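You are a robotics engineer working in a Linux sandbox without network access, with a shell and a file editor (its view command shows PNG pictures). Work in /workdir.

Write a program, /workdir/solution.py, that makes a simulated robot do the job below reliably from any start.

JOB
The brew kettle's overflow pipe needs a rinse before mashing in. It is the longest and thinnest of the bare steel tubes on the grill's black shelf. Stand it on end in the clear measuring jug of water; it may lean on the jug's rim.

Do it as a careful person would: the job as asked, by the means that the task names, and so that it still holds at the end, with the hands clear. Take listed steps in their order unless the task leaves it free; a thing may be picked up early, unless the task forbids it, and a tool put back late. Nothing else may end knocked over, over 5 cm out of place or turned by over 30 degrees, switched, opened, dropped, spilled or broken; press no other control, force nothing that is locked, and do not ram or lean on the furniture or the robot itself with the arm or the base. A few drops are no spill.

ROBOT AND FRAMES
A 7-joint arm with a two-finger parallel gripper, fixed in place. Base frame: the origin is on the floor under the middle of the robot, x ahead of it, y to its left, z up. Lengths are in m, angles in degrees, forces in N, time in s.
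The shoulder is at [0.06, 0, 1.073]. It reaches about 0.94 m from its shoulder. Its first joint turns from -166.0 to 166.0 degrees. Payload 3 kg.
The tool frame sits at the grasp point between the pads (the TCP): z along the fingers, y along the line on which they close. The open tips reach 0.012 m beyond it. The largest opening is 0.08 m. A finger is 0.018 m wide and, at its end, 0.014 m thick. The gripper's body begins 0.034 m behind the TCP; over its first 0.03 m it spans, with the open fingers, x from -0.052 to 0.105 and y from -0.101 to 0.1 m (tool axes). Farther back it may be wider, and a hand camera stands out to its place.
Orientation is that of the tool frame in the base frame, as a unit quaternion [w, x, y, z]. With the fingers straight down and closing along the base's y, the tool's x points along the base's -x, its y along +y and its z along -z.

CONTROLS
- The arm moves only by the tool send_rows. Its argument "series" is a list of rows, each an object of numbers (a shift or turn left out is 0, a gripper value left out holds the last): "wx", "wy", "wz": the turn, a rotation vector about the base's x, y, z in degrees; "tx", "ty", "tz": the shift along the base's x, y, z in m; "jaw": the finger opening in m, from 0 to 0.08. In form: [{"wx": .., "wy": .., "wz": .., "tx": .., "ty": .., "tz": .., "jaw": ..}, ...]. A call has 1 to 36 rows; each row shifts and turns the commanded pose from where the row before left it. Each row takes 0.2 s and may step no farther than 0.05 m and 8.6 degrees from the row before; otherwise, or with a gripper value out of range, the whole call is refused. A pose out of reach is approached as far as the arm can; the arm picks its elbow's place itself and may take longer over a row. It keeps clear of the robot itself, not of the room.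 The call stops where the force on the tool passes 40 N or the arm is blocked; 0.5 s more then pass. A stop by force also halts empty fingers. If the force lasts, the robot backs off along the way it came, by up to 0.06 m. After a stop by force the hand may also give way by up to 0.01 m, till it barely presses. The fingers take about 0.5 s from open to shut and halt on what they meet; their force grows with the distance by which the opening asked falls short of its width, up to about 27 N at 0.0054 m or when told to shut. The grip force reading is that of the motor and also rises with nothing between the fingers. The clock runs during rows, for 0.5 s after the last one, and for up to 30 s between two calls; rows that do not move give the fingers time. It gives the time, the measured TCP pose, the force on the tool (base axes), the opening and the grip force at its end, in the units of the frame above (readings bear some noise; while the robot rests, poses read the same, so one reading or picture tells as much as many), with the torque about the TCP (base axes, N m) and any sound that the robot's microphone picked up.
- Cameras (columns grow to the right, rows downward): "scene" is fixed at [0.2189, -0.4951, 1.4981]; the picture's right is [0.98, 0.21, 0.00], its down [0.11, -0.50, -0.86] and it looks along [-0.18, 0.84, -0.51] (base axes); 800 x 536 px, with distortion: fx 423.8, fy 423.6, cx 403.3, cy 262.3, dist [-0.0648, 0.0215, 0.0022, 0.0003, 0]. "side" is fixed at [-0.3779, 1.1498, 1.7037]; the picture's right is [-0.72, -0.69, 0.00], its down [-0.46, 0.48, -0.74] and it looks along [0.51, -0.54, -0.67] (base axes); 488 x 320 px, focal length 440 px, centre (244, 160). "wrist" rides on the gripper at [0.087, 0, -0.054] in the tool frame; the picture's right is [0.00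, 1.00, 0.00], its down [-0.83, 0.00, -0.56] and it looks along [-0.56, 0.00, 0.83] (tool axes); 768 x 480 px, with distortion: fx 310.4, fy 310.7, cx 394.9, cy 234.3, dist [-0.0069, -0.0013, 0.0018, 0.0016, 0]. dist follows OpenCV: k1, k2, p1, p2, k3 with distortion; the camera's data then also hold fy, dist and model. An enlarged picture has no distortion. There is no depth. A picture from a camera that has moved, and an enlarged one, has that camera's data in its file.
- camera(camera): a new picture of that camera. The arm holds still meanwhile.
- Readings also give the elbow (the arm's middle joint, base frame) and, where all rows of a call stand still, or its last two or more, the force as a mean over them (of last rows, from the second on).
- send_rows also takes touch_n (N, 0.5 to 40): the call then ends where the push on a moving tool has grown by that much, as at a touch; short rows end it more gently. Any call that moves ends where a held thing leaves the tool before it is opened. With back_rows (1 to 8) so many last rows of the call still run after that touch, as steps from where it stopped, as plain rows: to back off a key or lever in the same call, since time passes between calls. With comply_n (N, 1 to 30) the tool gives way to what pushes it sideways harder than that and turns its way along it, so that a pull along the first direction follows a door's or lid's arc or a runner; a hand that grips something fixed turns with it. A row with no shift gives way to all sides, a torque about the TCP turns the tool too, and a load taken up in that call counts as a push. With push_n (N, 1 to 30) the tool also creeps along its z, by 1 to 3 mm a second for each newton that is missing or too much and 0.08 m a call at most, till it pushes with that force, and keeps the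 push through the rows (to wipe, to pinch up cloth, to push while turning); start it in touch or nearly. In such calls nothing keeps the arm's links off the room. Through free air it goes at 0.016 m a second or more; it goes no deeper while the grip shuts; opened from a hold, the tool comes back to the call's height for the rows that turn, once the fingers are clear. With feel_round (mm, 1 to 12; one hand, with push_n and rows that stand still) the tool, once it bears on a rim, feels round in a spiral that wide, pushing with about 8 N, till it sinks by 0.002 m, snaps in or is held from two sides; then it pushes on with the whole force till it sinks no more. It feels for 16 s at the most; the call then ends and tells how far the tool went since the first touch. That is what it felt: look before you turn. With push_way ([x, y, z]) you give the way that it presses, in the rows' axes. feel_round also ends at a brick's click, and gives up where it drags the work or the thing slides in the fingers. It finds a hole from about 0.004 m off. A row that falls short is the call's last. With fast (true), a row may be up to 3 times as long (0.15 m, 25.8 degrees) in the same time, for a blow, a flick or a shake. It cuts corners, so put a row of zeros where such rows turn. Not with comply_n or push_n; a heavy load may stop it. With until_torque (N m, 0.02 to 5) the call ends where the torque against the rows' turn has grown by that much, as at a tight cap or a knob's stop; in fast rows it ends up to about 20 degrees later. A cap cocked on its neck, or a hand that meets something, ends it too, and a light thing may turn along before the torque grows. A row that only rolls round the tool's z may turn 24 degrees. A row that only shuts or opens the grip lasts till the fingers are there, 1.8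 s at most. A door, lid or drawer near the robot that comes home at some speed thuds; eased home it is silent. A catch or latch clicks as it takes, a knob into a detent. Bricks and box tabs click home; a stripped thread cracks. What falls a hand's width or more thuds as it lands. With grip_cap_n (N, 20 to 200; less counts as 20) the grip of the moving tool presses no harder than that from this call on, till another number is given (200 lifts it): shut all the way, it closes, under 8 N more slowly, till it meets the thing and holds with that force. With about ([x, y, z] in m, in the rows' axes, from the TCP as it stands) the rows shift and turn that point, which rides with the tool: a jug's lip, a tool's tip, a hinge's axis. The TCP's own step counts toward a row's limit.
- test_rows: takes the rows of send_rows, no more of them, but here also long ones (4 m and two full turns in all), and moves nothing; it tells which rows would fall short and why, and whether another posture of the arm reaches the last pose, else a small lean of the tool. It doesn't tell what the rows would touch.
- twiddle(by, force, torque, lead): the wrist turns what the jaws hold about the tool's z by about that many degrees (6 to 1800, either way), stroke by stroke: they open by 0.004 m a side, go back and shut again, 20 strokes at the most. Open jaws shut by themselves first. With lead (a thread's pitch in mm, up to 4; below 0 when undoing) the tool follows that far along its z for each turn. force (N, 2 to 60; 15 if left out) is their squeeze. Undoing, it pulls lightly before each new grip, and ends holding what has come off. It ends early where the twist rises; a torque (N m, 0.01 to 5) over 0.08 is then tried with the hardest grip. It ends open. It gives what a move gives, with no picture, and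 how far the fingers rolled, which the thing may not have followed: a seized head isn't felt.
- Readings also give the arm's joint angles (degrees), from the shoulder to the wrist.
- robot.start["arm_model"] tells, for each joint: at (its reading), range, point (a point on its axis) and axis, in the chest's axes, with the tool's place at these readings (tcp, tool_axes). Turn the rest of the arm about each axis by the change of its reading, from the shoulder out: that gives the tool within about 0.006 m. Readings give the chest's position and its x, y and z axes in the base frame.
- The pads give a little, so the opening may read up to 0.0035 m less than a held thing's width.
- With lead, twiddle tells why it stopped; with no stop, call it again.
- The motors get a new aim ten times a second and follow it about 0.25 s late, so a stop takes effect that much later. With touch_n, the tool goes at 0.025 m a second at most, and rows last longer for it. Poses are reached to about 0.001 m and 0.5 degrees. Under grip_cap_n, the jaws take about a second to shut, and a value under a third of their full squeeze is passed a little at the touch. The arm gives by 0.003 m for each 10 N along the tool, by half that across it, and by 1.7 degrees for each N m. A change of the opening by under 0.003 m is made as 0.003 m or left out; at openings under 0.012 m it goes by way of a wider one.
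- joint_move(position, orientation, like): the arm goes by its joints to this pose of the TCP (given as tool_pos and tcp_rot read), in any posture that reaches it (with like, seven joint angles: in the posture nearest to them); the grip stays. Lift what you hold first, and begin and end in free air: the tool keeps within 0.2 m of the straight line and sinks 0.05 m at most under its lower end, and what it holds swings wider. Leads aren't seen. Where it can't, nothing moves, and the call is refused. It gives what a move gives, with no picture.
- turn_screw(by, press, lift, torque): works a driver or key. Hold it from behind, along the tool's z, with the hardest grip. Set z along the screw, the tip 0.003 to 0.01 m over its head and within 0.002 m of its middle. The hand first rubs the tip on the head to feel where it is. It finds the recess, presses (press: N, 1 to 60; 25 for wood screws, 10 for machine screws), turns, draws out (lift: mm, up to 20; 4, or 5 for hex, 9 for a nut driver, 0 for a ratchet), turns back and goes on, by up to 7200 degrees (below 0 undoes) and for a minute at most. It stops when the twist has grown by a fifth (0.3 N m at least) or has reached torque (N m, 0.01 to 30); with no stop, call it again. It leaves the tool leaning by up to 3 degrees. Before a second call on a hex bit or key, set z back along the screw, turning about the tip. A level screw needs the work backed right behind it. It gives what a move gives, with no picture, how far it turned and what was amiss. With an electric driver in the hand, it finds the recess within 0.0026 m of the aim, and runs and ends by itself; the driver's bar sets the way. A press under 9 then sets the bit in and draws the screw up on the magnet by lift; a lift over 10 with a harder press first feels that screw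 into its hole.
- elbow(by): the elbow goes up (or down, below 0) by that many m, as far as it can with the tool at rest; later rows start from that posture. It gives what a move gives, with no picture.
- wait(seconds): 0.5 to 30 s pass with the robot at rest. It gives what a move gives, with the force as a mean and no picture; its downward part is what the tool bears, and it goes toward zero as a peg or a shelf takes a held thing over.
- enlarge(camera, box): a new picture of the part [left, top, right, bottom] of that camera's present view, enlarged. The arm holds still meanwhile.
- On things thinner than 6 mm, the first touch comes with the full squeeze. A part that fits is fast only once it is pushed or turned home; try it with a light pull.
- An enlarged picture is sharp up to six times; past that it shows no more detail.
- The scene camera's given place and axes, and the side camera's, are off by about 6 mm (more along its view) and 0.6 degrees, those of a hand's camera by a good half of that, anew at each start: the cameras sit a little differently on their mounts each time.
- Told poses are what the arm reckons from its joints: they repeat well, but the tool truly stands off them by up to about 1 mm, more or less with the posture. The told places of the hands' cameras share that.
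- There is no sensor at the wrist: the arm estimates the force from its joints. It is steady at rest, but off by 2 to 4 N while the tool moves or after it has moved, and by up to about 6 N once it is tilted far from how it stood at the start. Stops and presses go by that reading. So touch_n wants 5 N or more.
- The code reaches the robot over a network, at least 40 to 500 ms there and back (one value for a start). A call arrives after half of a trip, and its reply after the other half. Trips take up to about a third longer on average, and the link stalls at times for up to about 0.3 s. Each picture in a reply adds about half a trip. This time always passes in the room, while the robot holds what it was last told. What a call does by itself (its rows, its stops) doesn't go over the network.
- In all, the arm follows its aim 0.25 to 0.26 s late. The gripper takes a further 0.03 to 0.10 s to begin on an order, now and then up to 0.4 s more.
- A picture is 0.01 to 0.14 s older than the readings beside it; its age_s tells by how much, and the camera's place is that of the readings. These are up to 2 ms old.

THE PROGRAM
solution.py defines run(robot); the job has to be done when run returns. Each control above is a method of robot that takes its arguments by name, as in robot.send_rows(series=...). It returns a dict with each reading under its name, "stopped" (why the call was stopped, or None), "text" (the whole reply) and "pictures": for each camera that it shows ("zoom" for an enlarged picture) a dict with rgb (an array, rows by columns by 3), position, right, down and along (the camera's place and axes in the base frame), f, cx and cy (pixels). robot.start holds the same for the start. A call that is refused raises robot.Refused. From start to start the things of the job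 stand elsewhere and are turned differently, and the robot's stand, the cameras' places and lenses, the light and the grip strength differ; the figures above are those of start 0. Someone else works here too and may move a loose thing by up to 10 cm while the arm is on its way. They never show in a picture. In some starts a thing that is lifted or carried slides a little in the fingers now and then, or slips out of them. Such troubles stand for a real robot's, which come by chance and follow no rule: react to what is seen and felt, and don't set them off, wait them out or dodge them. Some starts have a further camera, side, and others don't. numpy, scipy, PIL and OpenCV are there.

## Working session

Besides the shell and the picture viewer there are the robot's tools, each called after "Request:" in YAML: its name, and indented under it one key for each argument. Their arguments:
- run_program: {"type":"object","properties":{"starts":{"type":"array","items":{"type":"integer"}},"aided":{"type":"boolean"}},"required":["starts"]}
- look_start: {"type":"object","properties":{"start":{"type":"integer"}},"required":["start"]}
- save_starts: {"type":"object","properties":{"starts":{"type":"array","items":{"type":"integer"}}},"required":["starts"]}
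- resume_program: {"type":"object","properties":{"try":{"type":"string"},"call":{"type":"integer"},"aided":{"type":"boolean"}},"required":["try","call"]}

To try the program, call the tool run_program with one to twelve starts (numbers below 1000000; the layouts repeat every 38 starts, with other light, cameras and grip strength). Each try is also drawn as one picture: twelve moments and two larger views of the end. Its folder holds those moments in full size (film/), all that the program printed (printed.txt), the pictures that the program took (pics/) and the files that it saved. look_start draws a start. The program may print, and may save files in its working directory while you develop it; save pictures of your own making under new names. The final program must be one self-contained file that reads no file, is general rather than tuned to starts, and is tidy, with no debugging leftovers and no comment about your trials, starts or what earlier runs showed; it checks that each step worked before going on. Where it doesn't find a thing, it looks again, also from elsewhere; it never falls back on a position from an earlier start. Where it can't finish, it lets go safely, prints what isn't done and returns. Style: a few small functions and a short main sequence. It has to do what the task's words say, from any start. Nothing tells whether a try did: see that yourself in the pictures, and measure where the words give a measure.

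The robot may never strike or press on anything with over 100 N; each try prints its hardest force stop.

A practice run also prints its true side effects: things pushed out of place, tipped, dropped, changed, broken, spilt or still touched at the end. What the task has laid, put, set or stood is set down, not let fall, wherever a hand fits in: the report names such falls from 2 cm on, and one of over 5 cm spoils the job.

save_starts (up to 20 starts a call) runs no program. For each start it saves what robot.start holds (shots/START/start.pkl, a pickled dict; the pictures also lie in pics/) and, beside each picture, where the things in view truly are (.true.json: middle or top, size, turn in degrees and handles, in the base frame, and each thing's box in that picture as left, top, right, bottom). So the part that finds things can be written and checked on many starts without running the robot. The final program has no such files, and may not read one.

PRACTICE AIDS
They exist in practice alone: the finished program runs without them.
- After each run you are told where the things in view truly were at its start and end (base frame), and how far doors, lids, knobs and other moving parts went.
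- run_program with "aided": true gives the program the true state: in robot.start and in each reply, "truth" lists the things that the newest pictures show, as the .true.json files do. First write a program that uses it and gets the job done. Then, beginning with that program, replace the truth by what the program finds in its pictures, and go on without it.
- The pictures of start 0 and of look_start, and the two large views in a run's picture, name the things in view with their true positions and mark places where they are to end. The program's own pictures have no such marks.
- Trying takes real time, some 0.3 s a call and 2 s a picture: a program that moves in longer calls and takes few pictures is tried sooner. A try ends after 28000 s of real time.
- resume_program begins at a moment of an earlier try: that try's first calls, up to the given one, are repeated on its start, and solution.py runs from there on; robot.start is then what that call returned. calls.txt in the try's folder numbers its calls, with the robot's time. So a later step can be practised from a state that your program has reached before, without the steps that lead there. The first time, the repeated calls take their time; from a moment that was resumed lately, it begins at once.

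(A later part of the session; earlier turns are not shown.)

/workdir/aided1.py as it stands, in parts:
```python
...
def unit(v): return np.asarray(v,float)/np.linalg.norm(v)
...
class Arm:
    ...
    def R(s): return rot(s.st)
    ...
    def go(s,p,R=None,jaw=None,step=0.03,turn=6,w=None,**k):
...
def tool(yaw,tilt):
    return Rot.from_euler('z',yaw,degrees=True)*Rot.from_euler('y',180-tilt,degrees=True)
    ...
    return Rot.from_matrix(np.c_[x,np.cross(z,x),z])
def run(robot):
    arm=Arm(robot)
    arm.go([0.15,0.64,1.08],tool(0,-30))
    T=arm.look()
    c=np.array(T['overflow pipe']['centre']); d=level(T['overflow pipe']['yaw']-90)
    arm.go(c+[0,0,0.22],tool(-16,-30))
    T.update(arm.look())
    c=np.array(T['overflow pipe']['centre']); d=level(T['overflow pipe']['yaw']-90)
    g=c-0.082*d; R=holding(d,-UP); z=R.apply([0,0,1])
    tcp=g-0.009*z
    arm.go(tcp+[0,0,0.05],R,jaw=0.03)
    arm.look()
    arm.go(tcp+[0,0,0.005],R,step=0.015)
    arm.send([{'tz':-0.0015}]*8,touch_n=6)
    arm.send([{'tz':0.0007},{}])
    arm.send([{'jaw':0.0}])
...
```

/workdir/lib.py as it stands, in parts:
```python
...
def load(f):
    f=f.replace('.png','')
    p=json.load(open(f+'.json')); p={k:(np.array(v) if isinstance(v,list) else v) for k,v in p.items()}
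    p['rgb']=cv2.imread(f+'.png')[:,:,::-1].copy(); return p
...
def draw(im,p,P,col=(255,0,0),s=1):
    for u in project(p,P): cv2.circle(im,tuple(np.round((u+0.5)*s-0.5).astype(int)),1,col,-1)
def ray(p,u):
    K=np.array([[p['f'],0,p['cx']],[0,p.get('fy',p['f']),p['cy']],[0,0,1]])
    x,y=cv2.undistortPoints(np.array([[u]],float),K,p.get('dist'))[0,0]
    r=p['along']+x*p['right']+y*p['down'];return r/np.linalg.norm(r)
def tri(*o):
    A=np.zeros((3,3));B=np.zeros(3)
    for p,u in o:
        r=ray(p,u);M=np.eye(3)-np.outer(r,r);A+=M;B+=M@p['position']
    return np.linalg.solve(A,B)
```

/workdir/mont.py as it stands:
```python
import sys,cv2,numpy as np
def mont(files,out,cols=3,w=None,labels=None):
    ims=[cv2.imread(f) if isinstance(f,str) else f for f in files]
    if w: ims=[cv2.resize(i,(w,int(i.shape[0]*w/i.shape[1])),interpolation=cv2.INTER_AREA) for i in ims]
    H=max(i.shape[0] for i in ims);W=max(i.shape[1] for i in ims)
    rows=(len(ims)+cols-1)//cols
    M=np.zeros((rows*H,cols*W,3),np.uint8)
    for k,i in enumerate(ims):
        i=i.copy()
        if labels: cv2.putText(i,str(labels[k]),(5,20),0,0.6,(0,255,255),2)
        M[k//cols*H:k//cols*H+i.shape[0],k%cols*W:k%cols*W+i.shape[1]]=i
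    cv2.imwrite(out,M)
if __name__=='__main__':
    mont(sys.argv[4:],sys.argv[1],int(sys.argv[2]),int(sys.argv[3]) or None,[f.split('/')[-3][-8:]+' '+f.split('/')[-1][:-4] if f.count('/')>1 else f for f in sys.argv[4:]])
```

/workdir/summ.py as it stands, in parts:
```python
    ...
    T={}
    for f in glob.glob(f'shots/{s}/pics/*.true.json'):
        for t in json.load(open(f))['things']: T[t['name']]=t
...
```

Request:
run_program:
  starts: [1,6]

```text
start 1: the program crashed; ended at 1 s after 3 calls; force stops 0; side effects: none; picture: runs/006_start1/film.png
truly, at the start (base frame, m): overflow pipe middle [0.104, 0.638, 0.696], turned 74.0 degrees; measuring jug middle [0.233, 0.788, 0.762], turned 0.0 degrees
truly, at the end (base frame, m): overflow pipe middle [0.104, 0.638, 0.696], turned 74.0 degrees; measuring jug middle [0.233, 0.788, 0.762], turned 0.0 degrees
{'stopped': None, 'text': "would fall short: row 2, 3, 4, 5, 6, 7, 8, 9, 10, 11, 12 (row 2: the arm would meet the robot's body; short by 0.011 m and 1.0 degrees; another posture of the arm reaches the last pose)", 'would fall short': "row 2, 3, 4, 5, 6, 7, 8, 9, 10, 11, 12 (row 2: the arm would meet the robot's body; short by 0.011 m and 1.0 degrees; another posture of the arm reaches the last pose)", 'pictures': {}}
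would fall short: row 3, 7, 8, 9, 10, 11, 12 (row 3: the arm would meet the robot's body; short by 0.021 m and 0.0 degrees; another posture of the arm reaches the last pose)
Traceback (most recent call last):
  File "solution.py", line 48, in run
    r=robot.joint_move(position=[0.15,0.64,1.08],orientation=[w,x,y,z],like=[70,22,0,88,27,80,66]); print(r['text'])
Refused: it found no way there; nothing moved

start 6: the program crashed; ended at 0 s after 3 calls; force stops 0; side effects: none; picture: runs/006_start6/film.png
truly, at the start (base frame, m): overflow pipe middle [0.154, 0.588, 0.696], turned 74.0 degrees; measuring jug middle [0.275, 0.726, 0.762], turned 5.0 degrees; grain bowl middle [-0.421, 0.501, 0.79], turned -75.0 degrees
truly, at the end (base frame, m): overflow pipe middle [0.154, 0.588, 0.696], turned 74.0 degrees; measuring jug middle [0.275, 0.726, 0.762], turned 5.0 degrees; grain bowl middle [-0.421, 0.501, 0.79], turned -75.0 degrees
{'stopped': None, 'text': "would fall short: row 3, 5, 6, 7, 8, 9, 10, 11, 12 (row 3: the arm would meet the robot's body; short by 0.011 m and 1.0 degrees; another posture of the arm reaches the last pose)", 'would fall short': "row 3, 5, 6, 7, 8, 9, 10, 11, 12 (row 3: the arm would meet the robot's body; short by 0.011 m and 1.0 degrees; another posture of the arm reaches the last pose)", 'pictures': {}}
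would fall short: row 7, 8, 9, 10, 11, 12 (row 7: the arm would meet the robot's body; short by 0.031 m and 0.0 degrees; another posture of the arm reaches the last pose)
Traceback (most recent call last):
  File "solution.py", line 48, in run
    r=robot.joint_move(position=[0.15,0.64,1.08],orientation=[w,x,y,z],like=[70,22,0,88,27,80,66]); print(r['text'])
Refused: it found no way there; nothing moved
```

```bash
cd /workdir; cat > t3.py <<'E'
from lib import *
import pickle
for s,u in [(0,(307,378)),(1,(260,238)),(5,(247,255)),(12,(662,320))]:
    p=load(f'shots/{s}/pics/000_scene');r=ray(p,u);print(s,p['position']+r*(0.745-p['position'][2])/r[2])
for s in [1,6,23,35,2,9,10,14,16,31,32,37]:
    d=pickle.load(open(f'shots/{s}/start.pkl','rb'));print(s,d['tool_pos'],d['elbow'],np.round(d['arm_model']['point'][4],3),d['joint angles'])
E
python3 t3.py; python3 mont.py pics/m1.png 2 700 shots/{23,37}/pics/000_scene.png
```

```text
0 [-0.15910016  0.1636702   0.745     ]
1 [-0.15476857  0.1676587   0.745     ]
5 [-0.15346037  0.16350637  0.745     ]
12 [-0.16972979  0.1761284   0.745     ]
1 [-0.134, 0.3547, 1.0906] [-0.099, -0.1229, 1.3309] [-0.136  0.267  0.225] [56.7, -45.5, 52.1, 139.9, 35.8, 75.2, 88.3]
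6 [-0.1924, 0.3625, 1.1259] [-0.0859, -0.105, 1.345] [-0.181  0.275  0.26 ] [57.8, -40.1, 54.8, 130.2, 32.5, 77.9, 97.5]
23 [-0.1728, 0.3722, 1.0501] [-0.0951, -0.0909, 1.345] [-0.167  0.285  0.184] [54.2, -38.3, 61.4, 138.3, 36.3, 67.2, 93.5]
35 [-0.1789, 0.3696, 1.1491] [-0.039, -0.0898, 1.3712] [-0.159  0.284  0.283] [68.1, -32.5, 45.3, 128.6, 23.2, 76.6, 103.0]
2 [-0.0554, 0.4975, 1.1139] [-0.022, 0.0239, 1.388] [-0.053  0.41   0.248] [39.4, -16.5, 58.8, 121.0, 15.1, 68.4, 91.4]
9 [-0.0449, 0.4079, 1.1531] [-0.0072, -0.07, 1.385] [-0.042  0.32   0.287] [70.3, -28.8, 28.6, 131.6, 13.9, 74.7, 92.2]
10 [-0.1839, 0.5143, 1.0954] [0.018, 0.0869, 1.3851] [-0.146  0.435  0.229] [119.0, 2.7, -3.7, 111.6, 0.2, 65.7, 115.2]
14 [-0.096, 0.4756, 1.1534] [-0.011, 0.004, 1.3921] [-0.084  0.388  0.287] [55.6, -16.7, 47.3, 118.3, 12.7, 73.5, 98.0]
16 [-0.0069, 0.4285, 1.091] [-0.0529, -0.0419, 1.3771] [-0.021  0.342  0.225] [49.1, -29.7, 44.6, 136.5, 22.1, 67.2, 80.6]
31 [-0.1192, 0.4702, 1.0937] [0.024, 0.024, 1.3969] [-0.094  0.386  0.228] [81.6, -9.7, 28.0, 124.9, 5.0, 63.8, 107.0]
32 [-0.0262, 0.4098, 1.0567] [-0.0181, -0.051, 1.3861] [-0.029  0.322  0.191] [64.2, -26.3, 35.5, 142.9, 17.3, 60.2, 88.0]
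37 [-0.1401, 0.4784, 1.0844] [0.0099, 0.036, 1.394] [-0.114  0.395  0.218] [62.9, -8.3, 48.0, 122.9, 6.9, 62.9, 107.4]
```

View /workdir/pics/m1.png

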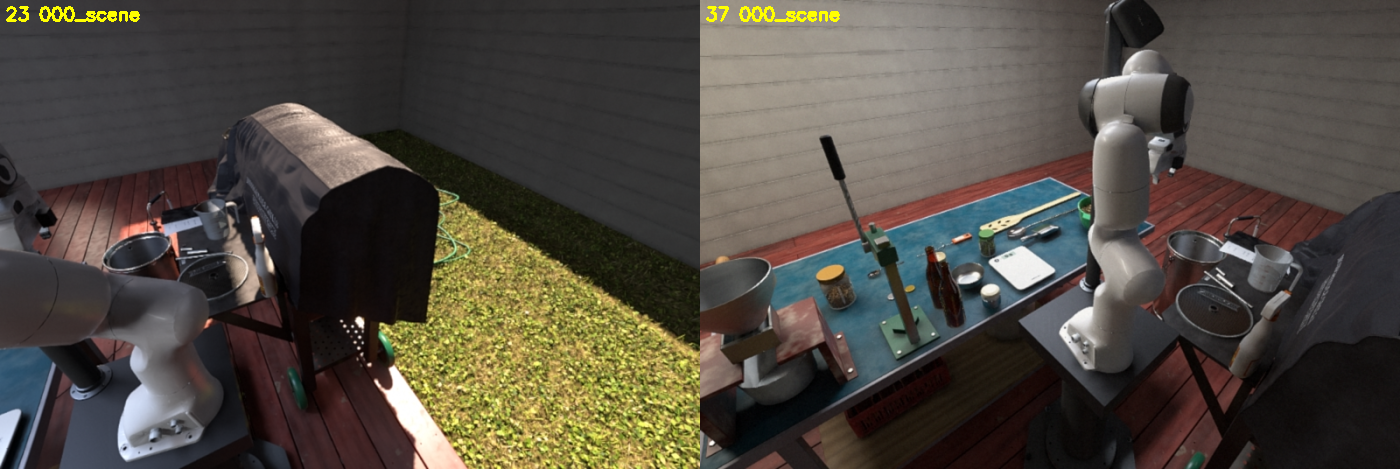

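```bash
cd /workdir; python3 - <<'E'
s=open('aided1.py').read()
s=s[:s.index('def run')]+'''
def run(robot):
    arm=Arm(robot)
    def rows(d,w,n): return [dict(zip(['tx','ty','tz','wx','wy','wz'],map(float,np.r_[d,w]/n)))]*n
    via=np.array([0.15,arm.p[1],1.12])
    w=(tool(0,-30)*arm.R.inv()).as_rotvec(degrees=True)
    r=robot.test_rows(series=rows(via-arm.p,np.zeros(3),12)+rows(np.array([0.15,0.64,1.08])-via,w,12)); print(r['text'][:150])
'''
open('solution.py','w').write(s)
E
```

```text
(no output)
```

Request:
run_program:
  starts: [1,6,23,35,16,32]
  aided: true

```text
start 1: the program ran to its end; ended at 0 s after 1 calls; force stops 0; side effects: none; picture: runs/007_start1/film.png
truly, at the start (base frame, m): overflow pipe middle [0.104, 0.638, 0.696], turned 74.0 degrees; measuring jug middle [0.233, 0.788, 0.762], turned 0.0 degrees
truly, at the end (base frame, m): overflow pipe middle [0.104, 0.638, 0.696], turned 74.0 degrees; measuring jug middle [0.233, 0.788, 0.762], turned 0.0 degrees
would fall short: row 4, 5, 6, 7, 8, 9, 10, 11, 12, 13, 14, 15, 16, 17, 18, 19, 20, 21, 22, 23, 24 (row 4: the arm would meet the robot's body; short

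start 6: the program ran to its end; ended at 0 s after 1 calls; force stops 0; side effects: none; picture: runs/007_start6/film.png
truly, at the start (base frame, m): overflow pipe middle [0.154, 0.588, 0.696], turned 74.0 degrees; measuring jug middle [0.275, 0.726, 0.762], turned 5.0 degrees; grain bowl middle [-0.421, 0.501, 0.79], turned -75.0 degrees
truly, at the end (base frame, m): overflow pipe middle [0.154, 0.588, 0.696], turned 74.0 degrees; measuring jug middle [0.275, 0.726, 0.762], turned 5.0 degrees; grain bowl middle [-0.421, 0.501, 0.79], turned -75.0 degrees
would fall short: row 5, 6, 7, 8, 9, 10, 11, 12, 13, 14, 15, 16, 17, 18, 19, 20, 21, 22, 23, 24 (row 5: the arm would meet the robot's body; short by

start 23: the program ran to its end; ended at 0 s after 1 calls; force stops 0; side effects: none; picture: runs/007_start23/film.png
truly, at the start (base frame, m): overflow pipe middle [0.154, 0.638, 0.696], turned 74.0 degrees; measuring jug middle [0.245, 0.78, 0.762], turned 0.0 degrees
truly, at the end (base frame, m): overflow pipe middle [0.154, 0.638, 0.696], turned 74.0 degrees; measuring jug middle [0.245, 0.78, 0.762], turned 0.0 degrees
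would fall short: row 5, 6, 7, 8, 9, 10, 11, 12, 13, 14, 15, 16, 17, 18, 19, 20, 21, 22, 23, 24 (row 5: the arm would meet the robot's body; short by

start 35: the program ran to its end; ended at 0 s after 1 calls; force stops 0; side effects: none; picture: runs/007_start35/film.png
truly, at the start (base frame, m): overflow pipe middle [0.154, 0.588, 0.696], turned 74.0 degrees; measuring jug middle [0.245, 0.73, 0.762], turned 0.0 degrees
truly, at the end (base frame, m): overflow pipe middle [0.154, 0.588, 0.696], turned 74.0 degrees; measuring jug middle [0.245, 0.73, 0.762], turned 0.0 degrees
would fall short: row 5, 6, 7, 8, 9, 10, 11, 12, 13, 14, 15, 16, 17, 18, 19, 20, 21, 22, 23, 24 (row 5: the arm would meet the robot's body; short by

start 16: the program ran to its end; ended at 0 s after 1 calls; force stops 0; side effects: none; picture: runs/007_start16/film.png
truly, at the start (base frame, m): overflow pipe middle [0.104, 0.588, 0.696], turned 74.0 degrees; measuring jug middle [0.195, 0.73, 0.762], turned 0.0 degrees; spray bottle trigger middle [0.293, 0.331, 0.915], turned to -0.0 degrees (shut 0.0, open 20.0); bagged spring middle [0.108, 0.498, 0.701], turned -173.0 degrees; mash plate middle [0.119, 0.444, 0.696], turned -90.0 degrees; overflow inlet middle [0.083, 0.615, 0.703], turned -108.0 degrees; spray bottle middle [0.288, 0.295, 0.825], turned -98.0 degrees
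truly, at the end (base frame, m): overflow pipe middle [0.104, 0.588, 0.696], turned 74.0 degrees; measuring jug middle [0.195, 0.73, 0.762], turned 0.0 degrees; spray bottle trigger middle [0.293, 0.331, 0.915], turned to -0.0 degrees (shut 0.0, open 20.0); bagged spring middle [0.108, 0.498, 0.701], turned -173.0 degrees; mash plate middle [0.119, 0.444, 0.696], turned -90.0 degrees; overflow inlet middle [0.083, 0.615, 0.703], turned -108.0 degrees; spray bottle middle [0.288, 0.295, 0.825], turned -98.0 degrees
truly, parts that move: spray bottle trigger turns from 0 (shut) to 20 (open) degrees: -0 at the start, -0 to -0 on the way, -0 at the end
every row is in reach

start 32: the program ran to its end; ended at 0 s after 1 calls; force stops 0; side effects: none; picture: runs/007_start32/film.png
truly, at the start (base frame, m): overflow pipe middle [0.154, 0.588, 0.696], turned 74.0 degrees; measuring jug middle [0.245, 0.73, 0.762], turned 0.0 degrees; spray bottle trigger middle [0.343, 0.331, 0.915], turned to -0.0 degrees (shut 0.0, open 20.0); bagged spring middle [0.158, 0.498, 0.701], turned -173.0 degrees; mash plate middle [0.169, 0.444, 0.696], turned -90.0 degrees; overflow inlet middle [0.133, 0.615, 0.703], turned -108.0 degrees
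truly, at the end (base frame, m): overflow pipe middle [0.154, 0.588, 0.696], turned 74.0 degrees; measuring jug middle [0.245, 0.73, 0.762], turned 0.0 degrees; spray bottle trigger middle [0.343, 0.331, 0.915], turned to -0.0 degrees (shut 0.0, open 20.0); bagged spring middle [0.158, 0.498, 0.701], turned -173.0 degrees; mash plate middle [0.169, 0.444, 0.696], turned -90.0 degrees; overflow inlet middle [0.133, 0.615, 0.703], turned -108.0 degrees
truly, parts that move: spray bottle trigger turns from 0 (shut) to 20 (open) degrees: -0 at the start, -0 to -0 on the way, -0 at the end
every row is in reach
```

```bash
cd /workdir; python3 - <<'E'
s=open('aided1.py').read()
s=s[:s.index('def run')]+'''
import re
def run(robot):
    arm=Arm(robot)
    def rows(d,w,n): return [dict(zip(['tx','ty','tz','wx','wy','wz'],map(float,np.r_[d,w]/n)))]*n
    def probe():
        out=[]
        for d in [(1,0,0),(1,1,0),(0,1,0),(1,-.3,0),(0,0,1),(0,0,-1),(1,0,-.5),(1,0,.5),(-1,1,0),(1,.5,-.5)]:
            t=robot.test_rows(series=rows(unit(d)*0.24,np.zeros(3),12))['text']
            m=re.search(r'row ([\\d, ]+)',t); out.append((d,m and m.group(1)[:9]))
        print(out)
    probe()
    r=arm.go(arm.p+[0.2,0,0],step=0.02); print(r['joint angles'],r['elbow'],r['text'][-200:])
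    robot.camera(camera='scene');robot.camera(camera='side')
    probe()
    r=robot.elbow(by=0.05); arm.st=r; print(r['joint angles'],r['elbow'],r['text'][-200:])
    probe()
'''
open('solution.py','w').write(s)
E
```

```text
(no output)
```

Request:
run_program:
  starts: [1]
  aided: true

```text
start 1: the program ran to its end; ended at 9 s after 34 calls; force stops 0; side effects: none; picture: runs/008_start1/film.png
truly, at the start (base frame, m): overflow pipe middle [0.104, 0.638, 0.696], turned 74.0 degrees; measuring jug middle [0.233, 0.788, 0.762], turned 0.0 degrees
truly, at the end (base frame, m): overflow pipe middle [0.104, 0.638, 0.696], turned 74.0 degrees; measuring jug middle [0.233, 0.788, 0.762], turned 0.0 degrees; spray bottle trigger middle [0.293, 0.381, 0.915], turned to -0.0 degrees (shut 0.0, open 20.0)
truly, parts that move: spray bottle trigger turns from 0 (shut) to 20 (open) degrees: -0 at the start, -0 to -0 on the way, -0 at the end
[((1, 0, 0), '5, 6, 7, '), ((1, 1, 0), '5, 11, 12'), ((0, 1, 0), '11, 12 '), ((1, -0.3, 0), '6, 7, 8, '), ((0, 0, 1), '9, 10, 11'), ((0, 0, -1), None), ((1, 0, -0.5), '6, 7, 8, '), ((1, 0, 0.5), '5, 6, 7, '), ((-1, 1, 0), None), ((1, 0.5, -0.5), '5, 6, 7, ')]
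t 4.3 [-0.044, 0.3543, 1.0908] gap 0.08 0.1 ([0.104, 0.638, 0.696], 74.0, 90, [-150.0, 284.0, 394.0]) ([0.233, 0.788, 0.762], 0.0)  []
[24.3, -79.0, 55.9, 141.6, 56.1, 101.2, 55.9] [-0.243, -0.0611, 1.1791] y; short by 0.01 m and 0.0 degrees)
joints allow a turn about the tool's z of: [40.0, 0.0]
chest position: [-0.0, -0.0001, 1.073]
chest axes: [[1.0, -0.0001, 0.0], [0.0001, 1.0, 0.0], [0.0, 0.0, 1.0]]
[((1, 0, 0), '1, 2, 3, '), ((1, 1, 0), '1, 2, 3, '), ((0, 1, 0), '1, 2, 3, '), ((1, -0.3, 0), '1, 2, 3, '), ((0, 0, 1), '1, 2, 3, '), ((0, 0, -1), None), ((1, 0, -0.5), '1, 2, 3, '), ((1, 0, 0.5), '1, 2, 3, '), ((-1, 1, 0), None), ((1, 0.5, -0.5), '1, 2, 3, ')]
[24.3, -79.0, 55.9, 141.6, 56.1, 101.2, 55.9] [-0.243, -0.062, 1.179] 101.2, 55.9]
elbow: [-0.243, -0.062, 1.179]
out of reach, approached as far as the arm can: row 1
chest position: [-0.0, -0.0001, 1.073]
chest axes: [[1.0, 0.0, 0.0], [0.0, 1.0, 0.0], [0.0, 0.0, 1.0]]
[((1, 0, 0), '1, 2, 3, '), ((1, 1, 0), '1, 2, 3, '), ((0, 1, 0), '1, 2, 3, '), ((1, -0.3, 0), '1, 2, 3, '), ((0, 0, 1), '1, 2, 3, '), ((0, 0, -1), None), ((1, 0, -0.5), '1, 2, 3, '), ((1, 0, 0.5), '1, 2, 3, '), ((-1, 1, 0), None), ((1, 0.5, -0.5), '1, 2, 3, ')]
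```

```bash
cd /workdir; python3 mont.py pics/m1.png 3 520 runs/008_start1/film/00_0s.png $(ls runs/008_start1/film/11*) $(ls runs/008_start1/pics/*scene.png | tail -1) shots/6/pics/000_side.png shots/23/pics/000_side.png shots/35/pics/000_side.png
```

```text
(no output)
```

View /workdir/pics/m1.png

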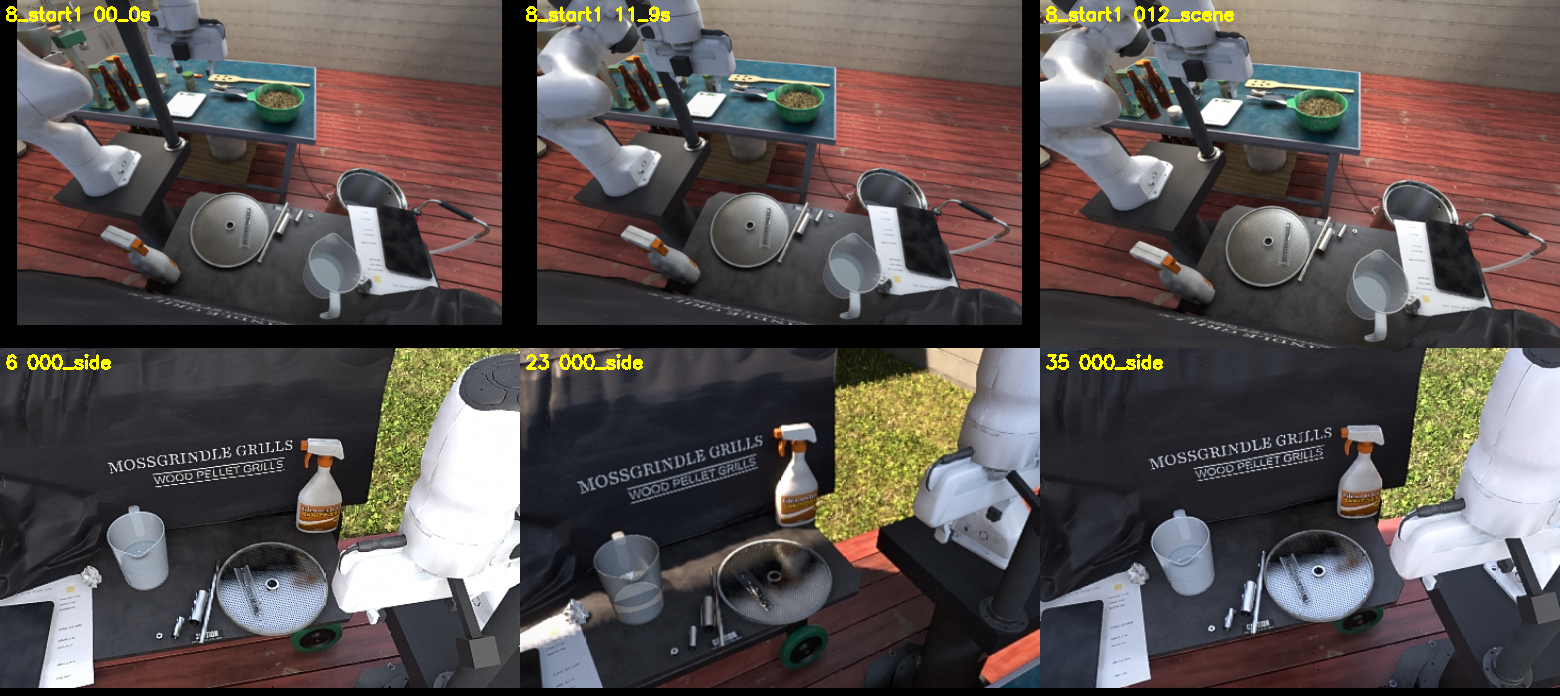

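Request:
save_starts:
  starts: [39,44,61,73,77,115]

```text
shots/39: start.pkl, pics/000_scene.true.json, pics/000_wrist.true.json, pics/000_side.true.json
shots/44: start.pkl, pics/000_scene.true.json, pics/000_wrist.true.json, pics/000_side.true.json
shots/61: start.pkl, pics/000_scene.true.json, pics/000_wrist.true.json, pics/000_side.true.json
shots/73: start.pkl, pics/000_scene.true.json, pics/000_wrist.true.json, pics/000_side.true.json
shots/77: start.pkl, pics/000_scene.true.json, pics/000_wrist.true.json, pics/000_side.true.json
shots/115: start.pkl, pics/000_scene.true.json, pics/000_wrist.true.json, pics/000_side.true.json
```

```bash
cd /workdir; cat > kin.py <<'E'
import numpy as np
DH=[(0,0.333,0),(0,0,-90),(0,0.316,90),(0.0825,0,90),(-0.0825,0.384,-90),(0,0,90),(0.088,0,90)]
def frames(j):
    q=np.radians([j[0],j[1],j[2],-j[3],j[4],180-j[5],j[6]+45]);T=np.eye(4);T[:3,3]=[0.06,0,0.74];out=[]
    for (a,d,al),t in zip(DH,q):
        al=np.radians(al);c,s,ca,sa=np.cos(t),np.sin(t),np.cos(al),np.sin(al)
        T=T@np.array([[c,-s,0,a],[s*ca,c*ca,-sa,-d*sa],[s*sa,c*sa,ca,d*ca],[0,0,0,1]]);out.append(T)
    c,s=np.cos(np.radians(135)),np.sin(np.radians(135))
    out.append(T@np.array([[c,-s,0,0],[s,c,0,0],[0,0,1,0.207],[0,0,0,1]]))
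    return out
SP=[[(0,-.08,0,.06),(0,-.03,0,.065),(0,0,-.12,.065),(0,0,-.17,.065),(0,0,-.25,.08)],
[(0,0,.03,.06),(0,0,.08,.06),(0,-.12,0,.06),(0,-.17,0,.06)],
[(0,0,-.06,.055),(0,0,-.1,.06),(.08,.06,0,.055),(.08,.02,0,.055)],
[(0,0,.02,.055),(0,0,.06,.055),(-.08,.095,0,.06),(-.08,.06,0,.055)],
[(0,.03,0,.05),(0,.082,0,.05),(0,0,-.22,.055),(0,.052,-.18,.04),(0,.08,-.14,.03),(0,.085,-.11,.03),(0,.09,-.08,.03),(0,.095,-.05,.03)],
[(0,0,.009,.05),(.085,.035,0,.048),(.085,0,0,.048),(.085,-.015,0,.048),(.04,0,0,.05)],
[(0,0,.07,.048),(.04,.04,.08,.035)],
[(0,y,z,.03) for y in(-.075,-.04,0,.04,.075) for z in(-.06,-.08)]+[(0,.045,-.005,.018),(0,-.045,-.005,.018),(.095,0,-.065,.028),(.06,0,-.1,.015),(-.035,0,-.06,.02)]]
SP=[np.array(s) for s in SP]
def spheres(j):
    return [np.c_[s[:,:3]@T[:3,:3].T+T[:3,3],s[:,3]] for s,T in zip(SP,frames(j))]
E
cat > t4.py <<'E'
from lib import *
from kin import *
import pickle
for s in [1,39,77,115,6,44,23,61,35,73]:
    d=pickle.load(open(f'shots/{s}/start.pkl','rb'));F=frames(d['joint angles']);print(s,d['tool_pos'],np.round(F[-1][:3,3],3),np.round(F[-1][:3,0],2),d['joint angles'],list(d['pictures']))
P={s:load(f'shots/{s}/pics/000_scene') for s in (2,22,37,0)}
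for a,b in [((346,43),(412,86)),((395,75),(456,120)),((370,95),(432,137))]:
    print(tri((P[2],a),(P[22],b)))
from mont import mont
out=[]
for s in (2,22):
    im=P[s]['rgb'].copy()
    for x in (-0.16,-0.11,-0.06,-0.01):
        for z in (1.5,1.6,1.7,1.8): draw(im,P[s],[[x,0.168,z]])
    out.append(cv2.resize(im[20:200,280:500,::-1],None,fx=3,fy=3))
mont(out,'pics/m1.png',2)
E
python3 t4.py
```

```text
1 [-0.134, 0.3547, 1.0906] [-0.134  0.355  1.091] [-1. -0.  0.] [56.7, -45.5, 52.1, 139.9, 35.8, 75.2, 88.3] ['scene', 'wrist', 'side']
39 [-0.0585, 0.4563, 1.068] [-0.059  0.456  1.068] [-1. -0. -0.] [55.3, -18.7, 46.4, 132.9, 15.3, 61.2, 92.5] ['scene', 'wrist', 'side']
77 [0.1296, 0.4067, 1.0673] [0.13  0.407 1.068] [-1.  0.  0.] [78.7, -23.2, 1.5, 143.3, 0.7, 59.9, 79.8] ['scene', 'wrist', 'side']
115 [0.3298, 0.4526, 1.0529] [0.329 0.453 1.053] [-1. -0.  0.] [59.2, -2.3, 0.0, 124.1, 0.2, 58.4, 58.9] ['scene', 'wrist', 'side']
6 [-0.1924, 0.3625, 1.1259] [-0.192  0.363  1.126] [-1.  0. -0.] [57.8, -40.1, 54.8, 130.2, 32.5, 77.9, 97.5] ['scene', 'wrist', 'side']
44 [0.3717, 0.3314, 1.1544] [0.371 0.332 1.154] [-1.  0. -0.] [45.0, -18.9, 1.6, 126.5, 0.6, 72.3, 46.4] ['scene', 'wrist', 'side']
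23 [-0.1728, 0.3722, 1.0501] [-0.173  0.372  1.05 ] [-1.  0.  0.] [54.2, -38.3, 61.4, 138.3, 36.3, 67.2, 93.5] ['scene', 'wrist', 'side']
61 [0.2868, 0.3909, 1.1378] [0.287 0.391 1.138] [-1. -0.  0.] [61.8, -19.0, -1.7, 129.0, -0.6, 70.1, 60.3] ['scene', 'wrist', 'side']
35 [-0.1789, 0.3696, 1.1491] [-0.178  0.37   1.149] [-1.  0.  0.] [68.1, -32.5, 45.3, 128.6, 23.2, 76.6, 103.0] ['scene', 'wrist', 'side']
73 [-0.0992, 0.4749, 1.114] [-0.1    0.475  1.114] [-1. -0.  0.] [61.9, -13.7, 43.5, 123.0, 10.2, 67.3, 100.6] ['scene', 'wrist', 'side']
[-0.06121819  0.06323327  1.57754117]
[-0.02764841  0.16793644  1.52839693]
[-0.05901822  0.12590836  1.49148512]
```

View /workdir/pics/m1.png

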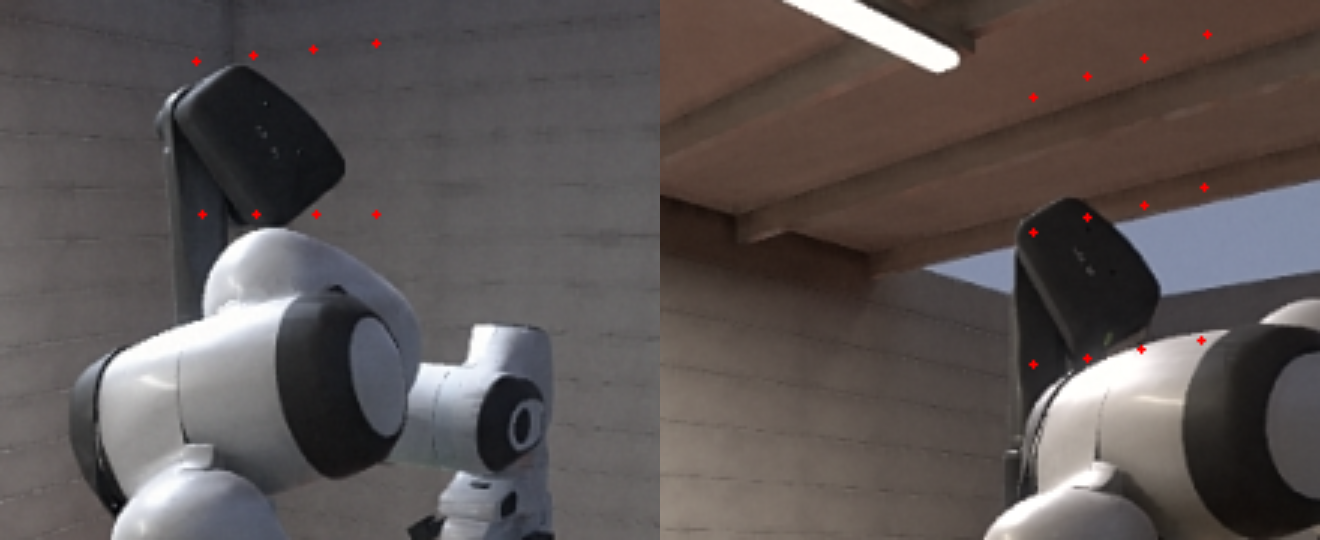

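Request:
save_starts:
  starts: [40,41,42,43,45,46,47,48,49,50,51,52,53,54,55,56,57,58,59,60]

```text
shots/40: start.pkl, pics/000_scene.true.json, pics/000_wrist.true.json, pics/000_side.true.json
shots/41: start.pkl, pics/000_scene.true.json, pics/000_wrist.true.json, pics/000_side.true.json
shots/42: start.pkl, pics/000_scene.true.json, pics/000_wrist.true.json, pics/000_side.true.json
shots/43: start.pkl, pics/000_scene.true.json, pics/000_wrist.true.json, pics/000_side.true.json
shots/45: start.pkl, pics/000_scene.true.json, pics/000_wrist.true.json, pics/000_side.true.json
shots/46: start.pkl, pics/000_scene.true.json, pics/000_wrist.true.json, pics/000_side.true.json
shots/47: start.pkl, pics/000_scene.true.json, pics/000_wrist.true.json, pics/000_side.true.json
shots/48: start.pkl, pics/000_scene.true.json, pics/000_wrist.true.json, pics/000_side.true.json
shots/49: start.pkl, pics/000_scene.true.json, pics/000_wrist.true.json, pics/000_side.true.json
shots/50: start.pkl, pics/000_scene.true.json, pics/000_wrist.true.json, pics/000_side.true.json
shots/51: start.pkl, pics/000_scene.true.json, pics/000_wrist.true.json, pics/000_side.true.json
shots/52: start.pkl, pics/000_scene.true.json, pics/000_wrist.true.json, pics/000_side.true.json
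shots/53: start.pkl, pics/000_scene.true.json, pics/000_wrist.true.json, pics/000_side.true.json
shots/54: start.pkl, pics/000_scene.true.json, pics/000_wrist.true.json, pics/000_side.true.json
shots/55: start.pkl, pics/000_scene.true.json, pics/000_wrist.true.json, pics/000_side.true.json
shots/56: start.pkl, pics/000_scene.true.json, pics/000_wrist.true.json, pics/000_side.true.json
shots/57: start.pkl, pics/000_scene.true.json, pics/000_wrist.true.json, pics/000_side.true.json
shots/58: start.pkl, pics/000_scene.true.json, pics/000_wrist.true.json, pics/000_side.true.json
shots/59: start.pkl, pics/000_scene.true.json, pics/000_wrist.true.json, pics/000_side.true.json
shots/60: start.pkl, pics/000_scene.true.json, pics/000_wrist.true.json, pics/000_side.true.json
```

Request:
save_starts:
  starts: [62,63,64,65,66,67,68,69,70,71,72,74,75,76,78,79,80,81,82,83]

```text
shots/62: start.pkl, pics/000_scene.true.json, pics/000_wrist.true.json, pics/000_side.true.json
shots/63: start.pkl, pics/000_scene.true.json, pics/000_wrist.true.json, pics/000_side.true.json
shots/64: start.pkl, pics/000_scene.true.json, pics/000_wrist.true.json, pics/000_side.true.json
shots/65: start.pkl, pics/000_scene.true.json, pics/000_wrist.true.json, pics/000_side.true.json
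shots/66: start.pkl, pics/000_scene.true.json, pics/000_wrist.true.json, pics/000_side.true.json
shots/67: start.pkl, pics/000_scene.true.json, pics/000_wrist.true.json, pics/000_side.true.json
shots/68: start.pkl, pics/000_scene.true.json, pics/000_wrist.true.json, pics/000_side.true.json
shots/69: start.pkl, pics/000_scene.true.json, pics/000_wrist.true.json, pics/000_side.true.json
shots/70: start.pkl, pics/000_scene.true.json, pics/000_wrist.true.json, pics/000_side.true.json
shots/71: start.pkl, pics/000_scene.true.json, pics/000_wrist.true.json, pics/000_side.true.json
shots/72: start.pkl, pics/000_scene.true.json, pics/000_wrist.true.json, pics/000_side.true.json
shots/74: start.pkl, pics/000_scene.true.json, pics/000_wrist.true.json, pics/000_side.true.json
shots/75: start.pkl, pics/000_scene.true.json, pics/000_wrist.true.json, pics/000_side.true.json
shots/76: start.pkl, pics/000_scene.true.json, pics/000_wrist.true.json, pics/000_side.true.json
shots/78: start.pkl, pics/000_scene.true.json, pics/000_wrist.true.json, pics/000_side.true.json
shots/79: start.pkl, pics/000_scene.true.json, pics/000_wrist.true.json, pics/000_side.true.json
shots/80: start.pkl, pics/000_scene.true.json, pics/000_wrist.true.json, pics/000_side.true.json
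shots/81: start.pkl, pics/000_scene.true.json, pics/000_wrist.true.json, pics/000_side.true.json
shots/82: start.pkl, pics/000_scene.true.json, pics/000_wrist.true.json, pics/000_side.true.json
shots/83: start.pkl, pics/000_scene.true.json, pics/000_wrist.true.json, pics/000_side.true.json
```

```bash
cd /workdir; cat > t5.py <<'E'
from kin import *
import pickle,glob,json
L=set()
for f in sorted(glob.glob('shots/*/start.pkl'),key=lambda f:int(f.split('/')[1])):
    d=pickle.load(open(f,'rb'));S=spheres(d['joint angles'])
    T={}
    for g in glob.glob(f.replace('start.pkl','pics/*.true.json')):
        for t in json.load(open(g))['things']: T[t['name']]=t
    L.add((tuple(T['overflow pipe']['centre']),T['overflow pipe']['yaw'],tuple(T['measuring jug']['centre']),T['measuring jug']['yaw']))
    if 'side' not in d['pictures']: print('noside',f)
    if d['tool_pos'][0]<-0.08:
        A=np.vstack(S[3:]);dd=np.hypot(A[:,0]+0.16,A[:,1]-0.168)-A[:,3]-0.025
        th=S[4][3:]; k=np.argmin(np.hypot(th[:,0]+0.16,th[:,1]-0.168))
        print(f.split('/')[1],d['tool_pos'],d['joint angles'],'clear %.3f'%dd.min(),'thin x %.3f'%th[k,0])
print(len(L))
E
python3 t5.py
```

```text
1 [-0.134, 0.3547, 1.0906] [56.7, -45.5, 52.1, 139.9, 35.8, 75.2, 88.3] clear 0.009 thin x -0.224
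6 [-0.1924, 0.3625, 1.1259] [57.8, -40.1, 54.8, 130.2, 32.5, 77.9, 97.5] clear 0.024 thin x -0.210
10 [-0.1839, 0.5143, 1.0954] [119.0, 2.7, -3.7, 111.6, 0.2, 65.7, 115.2] clear 0.038 thin x -0.123
14 [-0.096, 0.4756, 1.1534] [55.6, -16.7, 47.3, 118.3, 12.7, 73.5, 98.0] clear -0.000 thin x -0.111
23 [-0.1728, 0.3722, 1.0501] [54.2, -38.3, 61.4, 138.3, 36.3, 67.2, 93.5] clear 0.006 thin x -0.209
31 [-0.1192, 0.4702, 1.0937] [81.6, -9.7, 28.0, 124.9, 5.0, 63.8, 107.0] clear 0.015 thin x -0.134
35 [-0.1789, 0.3696, 1.1491] [68.1, -32.5, 45.3, 128.6, 23.2, 76.6, 103.0] clear 0.002 thin x -0.206
37 [-0.1401, 0.4784, 1.0844] [62.9, -8.3, 48.0, 122.9, 6.9, 62.9, 107.4] clear 0.009 thin x -0.115
45 [-0.0859, 0.4774, 1.1143] [52.9, -16.1, 49.9, 123.2, 13.2, 68.0, 96.7] clear 0.007 thin x -0.108
48 [-0.1731, 0.4538, 1.0886] [113.2, -7.1, 3.9, 124.1, 0.3, 63.1, 116.7] clear 0.001 thin x -0.149
54 [-0.1966, 0.3607, 1.1437] [60.9, -38.1, 52.1, 128.3, 30.0, 78.9, 99.7] clear 0.023 thin x -0.245
55 [-0.1532, 0.4605, 1.1257] [94.6, -9.6, 19.1, 120.7, 3.3, 68.3, 112.3] clear 0.001 thin x -0.145
63 [-0.1408, 0.4709, 1.0599] [68.3, -7.5, 43.6, 126.5, 6.0, 59.1, 108.6] clear 0.008 thin x -0.113
73 [-0.0992, 0.4749, 1.114] [61.9, -13.7, 43.5, 123.0, 10.2, 67.3, 100.6] clear 0.009 thin x -0.104
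79 [-0.096, 0.4756, 1.1538] [55.8, -16.6, 47.1, 118.2, 12.6, 73.6, 98.1] clear 0.000 thin x -0.110
80 [-0.1515, 0.4609, 1.0539] [82.6, -6.8, 31.3, 127.9, 4.2, 57.9, 111.5] clear 0.005 thin x -0.112
16
```

```bash
cd /workdir; cat > plan.py <<'E'
import numpy as np,pickle,sys
from kin import DH,SP
rng=np.random.default_rng(int(sys.argv[1]))
def FR(J):
    q=np.radians(J*[1,1,1,-1,1,-1,1]+[0,0,0,0,0,180,45]);n=len(J);T=np.tile(np.eye(4),(n,1,1));T[:,:3,3]=[0.06,0,0.74];out=[]
    for i,(a,d,al) in enumerate(DH):
        al=np.radians(al);c,s,ca,sa=np.cos(q[:,i]),np.sin(q[:,i]),np.cos(al),np.sin(al);M=np.zeros((n,4,4))
        M[:,0,0]=c;M[:,0,1]=-s;M[:,0,3]=a;M[:,1,0]=s*ca;M[:,1,1]=c*ca;M[:,1,2]=-sa;M[:,1,3]=-d*sa;M[:,2,0]=s*sa;M[:,2,1]=c*sa;M[:,2,2]=ca;M[:,2,3]=d*ca;M[:,3,3]=1
        T=T@M;out.append(T)
    c,s=np.cos(np.radians(135)),np.sin(np.radians(135))
    out.append(T@np.array([[c,-s,0,0],[s,c,0,0],[0,0,1,0.207],[0,0,0,1]]));return out
def box(P,lo,hi):
    q=np.maximum(np.array(lo)-P,P-np.array(hi));return np.linalg.norm(np.maximum(q,0),axis=-1)+np.minimum(q.max(-1),0)
def clear(J):
    F=FR(J);C=[np.einsum('nij,kj->nki',T[:,:3,:3],s[:,:3])+T[:,None,:3,3] for s,T in zip(SP,F)]
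    A=np.concatenate(C[1:],1);r=np.concatenate([s[:,3] for s in SP[1:]])
    mast=np.hypot(np.hypot(A[...,0]+.16,A[...,1]-.168),np.maximum(A[...,2]-1.6,0))-.025-r
    head=box(A,(-.18,.06,1.47),(-.02,.27,1.63))-r
    env=np.minimum(box(A,(.35,.03,0),(1,1.4,1.18)),np.minimum(box(A,(-1.2,-1,0),(-.3,-.08,1.25)),box(A,(-1.2,-1,0),(1,1,.96))))-r
    H=np.concatenate(C[5:],1);hr=np.concatenate([s[:,3] for s in SP[5:]]);B=np.concatenate(C[:3],1);br=np.concatenate([s[:,3] for s in SP[:3]])
    se=np.linalg.norm(H[:,:,None]-B[:,None],axis=-1)-hr[:,None]-br
    return np.c_[mast.min(1),head.min(1),env.min(1),se.min((1,2))],F[-1][:,:3,3]
S=np.array([pickle.load(open(f'shots/{s}/start.pkl','rb'))['joint angles'] for s in (1,6,23,35,54)])
G=np.array([66.7,22,8.6,89,26,79,67]);lo=np.array([-158,-93,-158,12,-158,-27,-200]);hi=np.array([158,93,158,168,158,170,112])
t=np.linspace(0,1,24)[:,None]
def ev(W,show=False):
    segs=[(s,W[0]) for s in S]+[(a,b) for a,b in zip(W,list(W[1:])+[G])]
    J=np.concatenate([a+(b-a)*t for a,b in segs]);c,p=clear(J);c=c.reshape(len(segs),len(t),4);p=p.reshape(len(segs),len(t),3)
    want=np.full(c.shape,0.045);want[:5,:,:2]=np.minimum(0.045,t*0.15)
    dev=np.linalg.norm(p-(p[:,:1]+(p[:,-1:]-p[:,:1])*t),axis=-1).max(1);sink=np.minimum(p[:,0,2],p[:,-1,2])-p[...,2].min(1)
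    if show: print(np.round(c.min(1),3),np.round(dev,2),np.round(sink,3),np.round(p[4:,-1],2),sep='\n')
    L=sum(np.linalg.norm(b-a) for a,b in segs[4:])
    return (np.maximum(want-c,0)**2).sum()*300+L/1000+np.maximum(dev-.13,0).sum()*10+np.maximum(sink-.02,0).sum()*20
from scipy.optimize import minimize
best=None
for k in range(4):
    W=np.array([[75,-55,60,130,45,85,100],[90,-60,50,110,20,90,80],[50,-50,0,110,0,90,50]])+rng.normal(0,12,(3,7))
    r=minimize(lambda w:ev(w.reshape(3,7)*50),W.ravel()/50,method='L-BFGS-B',bounds=list(zip(np.tile(lo,3)/50,np.tile(hi,3)/50)),options=dict(maxiter=120,eps=1e-4))
    print(r.fun,flush=True)
    if best is None or r.fun<best.fun: best=r
W=np.round(best.x.reshape(3,7)*50);print(W.astype(int).tolist());ev(W,True)
E
export OMP_NUM_THREADS=1; (timeout 550 python3 plan.py 1 > p1.txt &  timeout 550 python3 plan.py 2 > p2.txt; wait); cat p1.txt p2.txt
```

```text
0.7674589364541151
31.06315730311706
0.8414687681203681
0.8700441312451378
[[89, -52, 83, 70, -40, 124, 112], [78, -62, 6, 74, 16, 77, 83], [68, -14, -37, 61, 30, 85, 64]]
[[0.008 0.056 0.041 0.189]
 [0.024 0.033 0.044 0.237]
 [0.006 0.05  0.038 0.214]
 [0.002 0.001 0.044 0.247]
 [0.023 0.021 0.044 0.245]
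 [0.122 0.048 0.044 0.247]
 [0.116 0.061 0.053 0.29 ]
 [0.115 0.058 0.053 0.29 ]]
[0.13 0.11 0.13 0.11 0.1  0.11 0.07 0.12]
[0. 0. 0. 0. 0. 0. 0. 0.]
[[-0.35 -0.15  1.44]
 [-0.06 -0.02  1.77]
 [ 0.44  0.25  1.66]
 [ 0.15  0.64  1.08]]
0.8036325238388804
0.7506066150910535
1.6179497876210966
1.0168327206708563
[[88, -52, 83, 69, -41, 129, 112], [85, -42, 5, 64, 39, 67, 89], [72, -13, -26, 77, 41, 72, 80]]
[[0.009 0.056 0.042 0.189]
 [0.024 0.033 0.046 0.235]
 [0.006 0.05  0.043 0.214]
 [0.002 0.001 0.046 0.235]
 [0.023 0.02  0.046 0.235]
 [0.112 0.045 0.046 0.235]
 [0.118 0.045 0.053 0.29 ]
 [0.115 0.044 0.053 0.29 ]]
[0.12 0.11 0.13 0.11 0.1  0.12 0.08 0.07]
[0. 0. 0. 0. 0. 0. 0. 0.]
[[-0.34 -0.15  1.44]
 [-0.08  0.1   1.85]
 [ 0.37  0.42  1.59]
 [ 0.15  0.64  1.08]]
```

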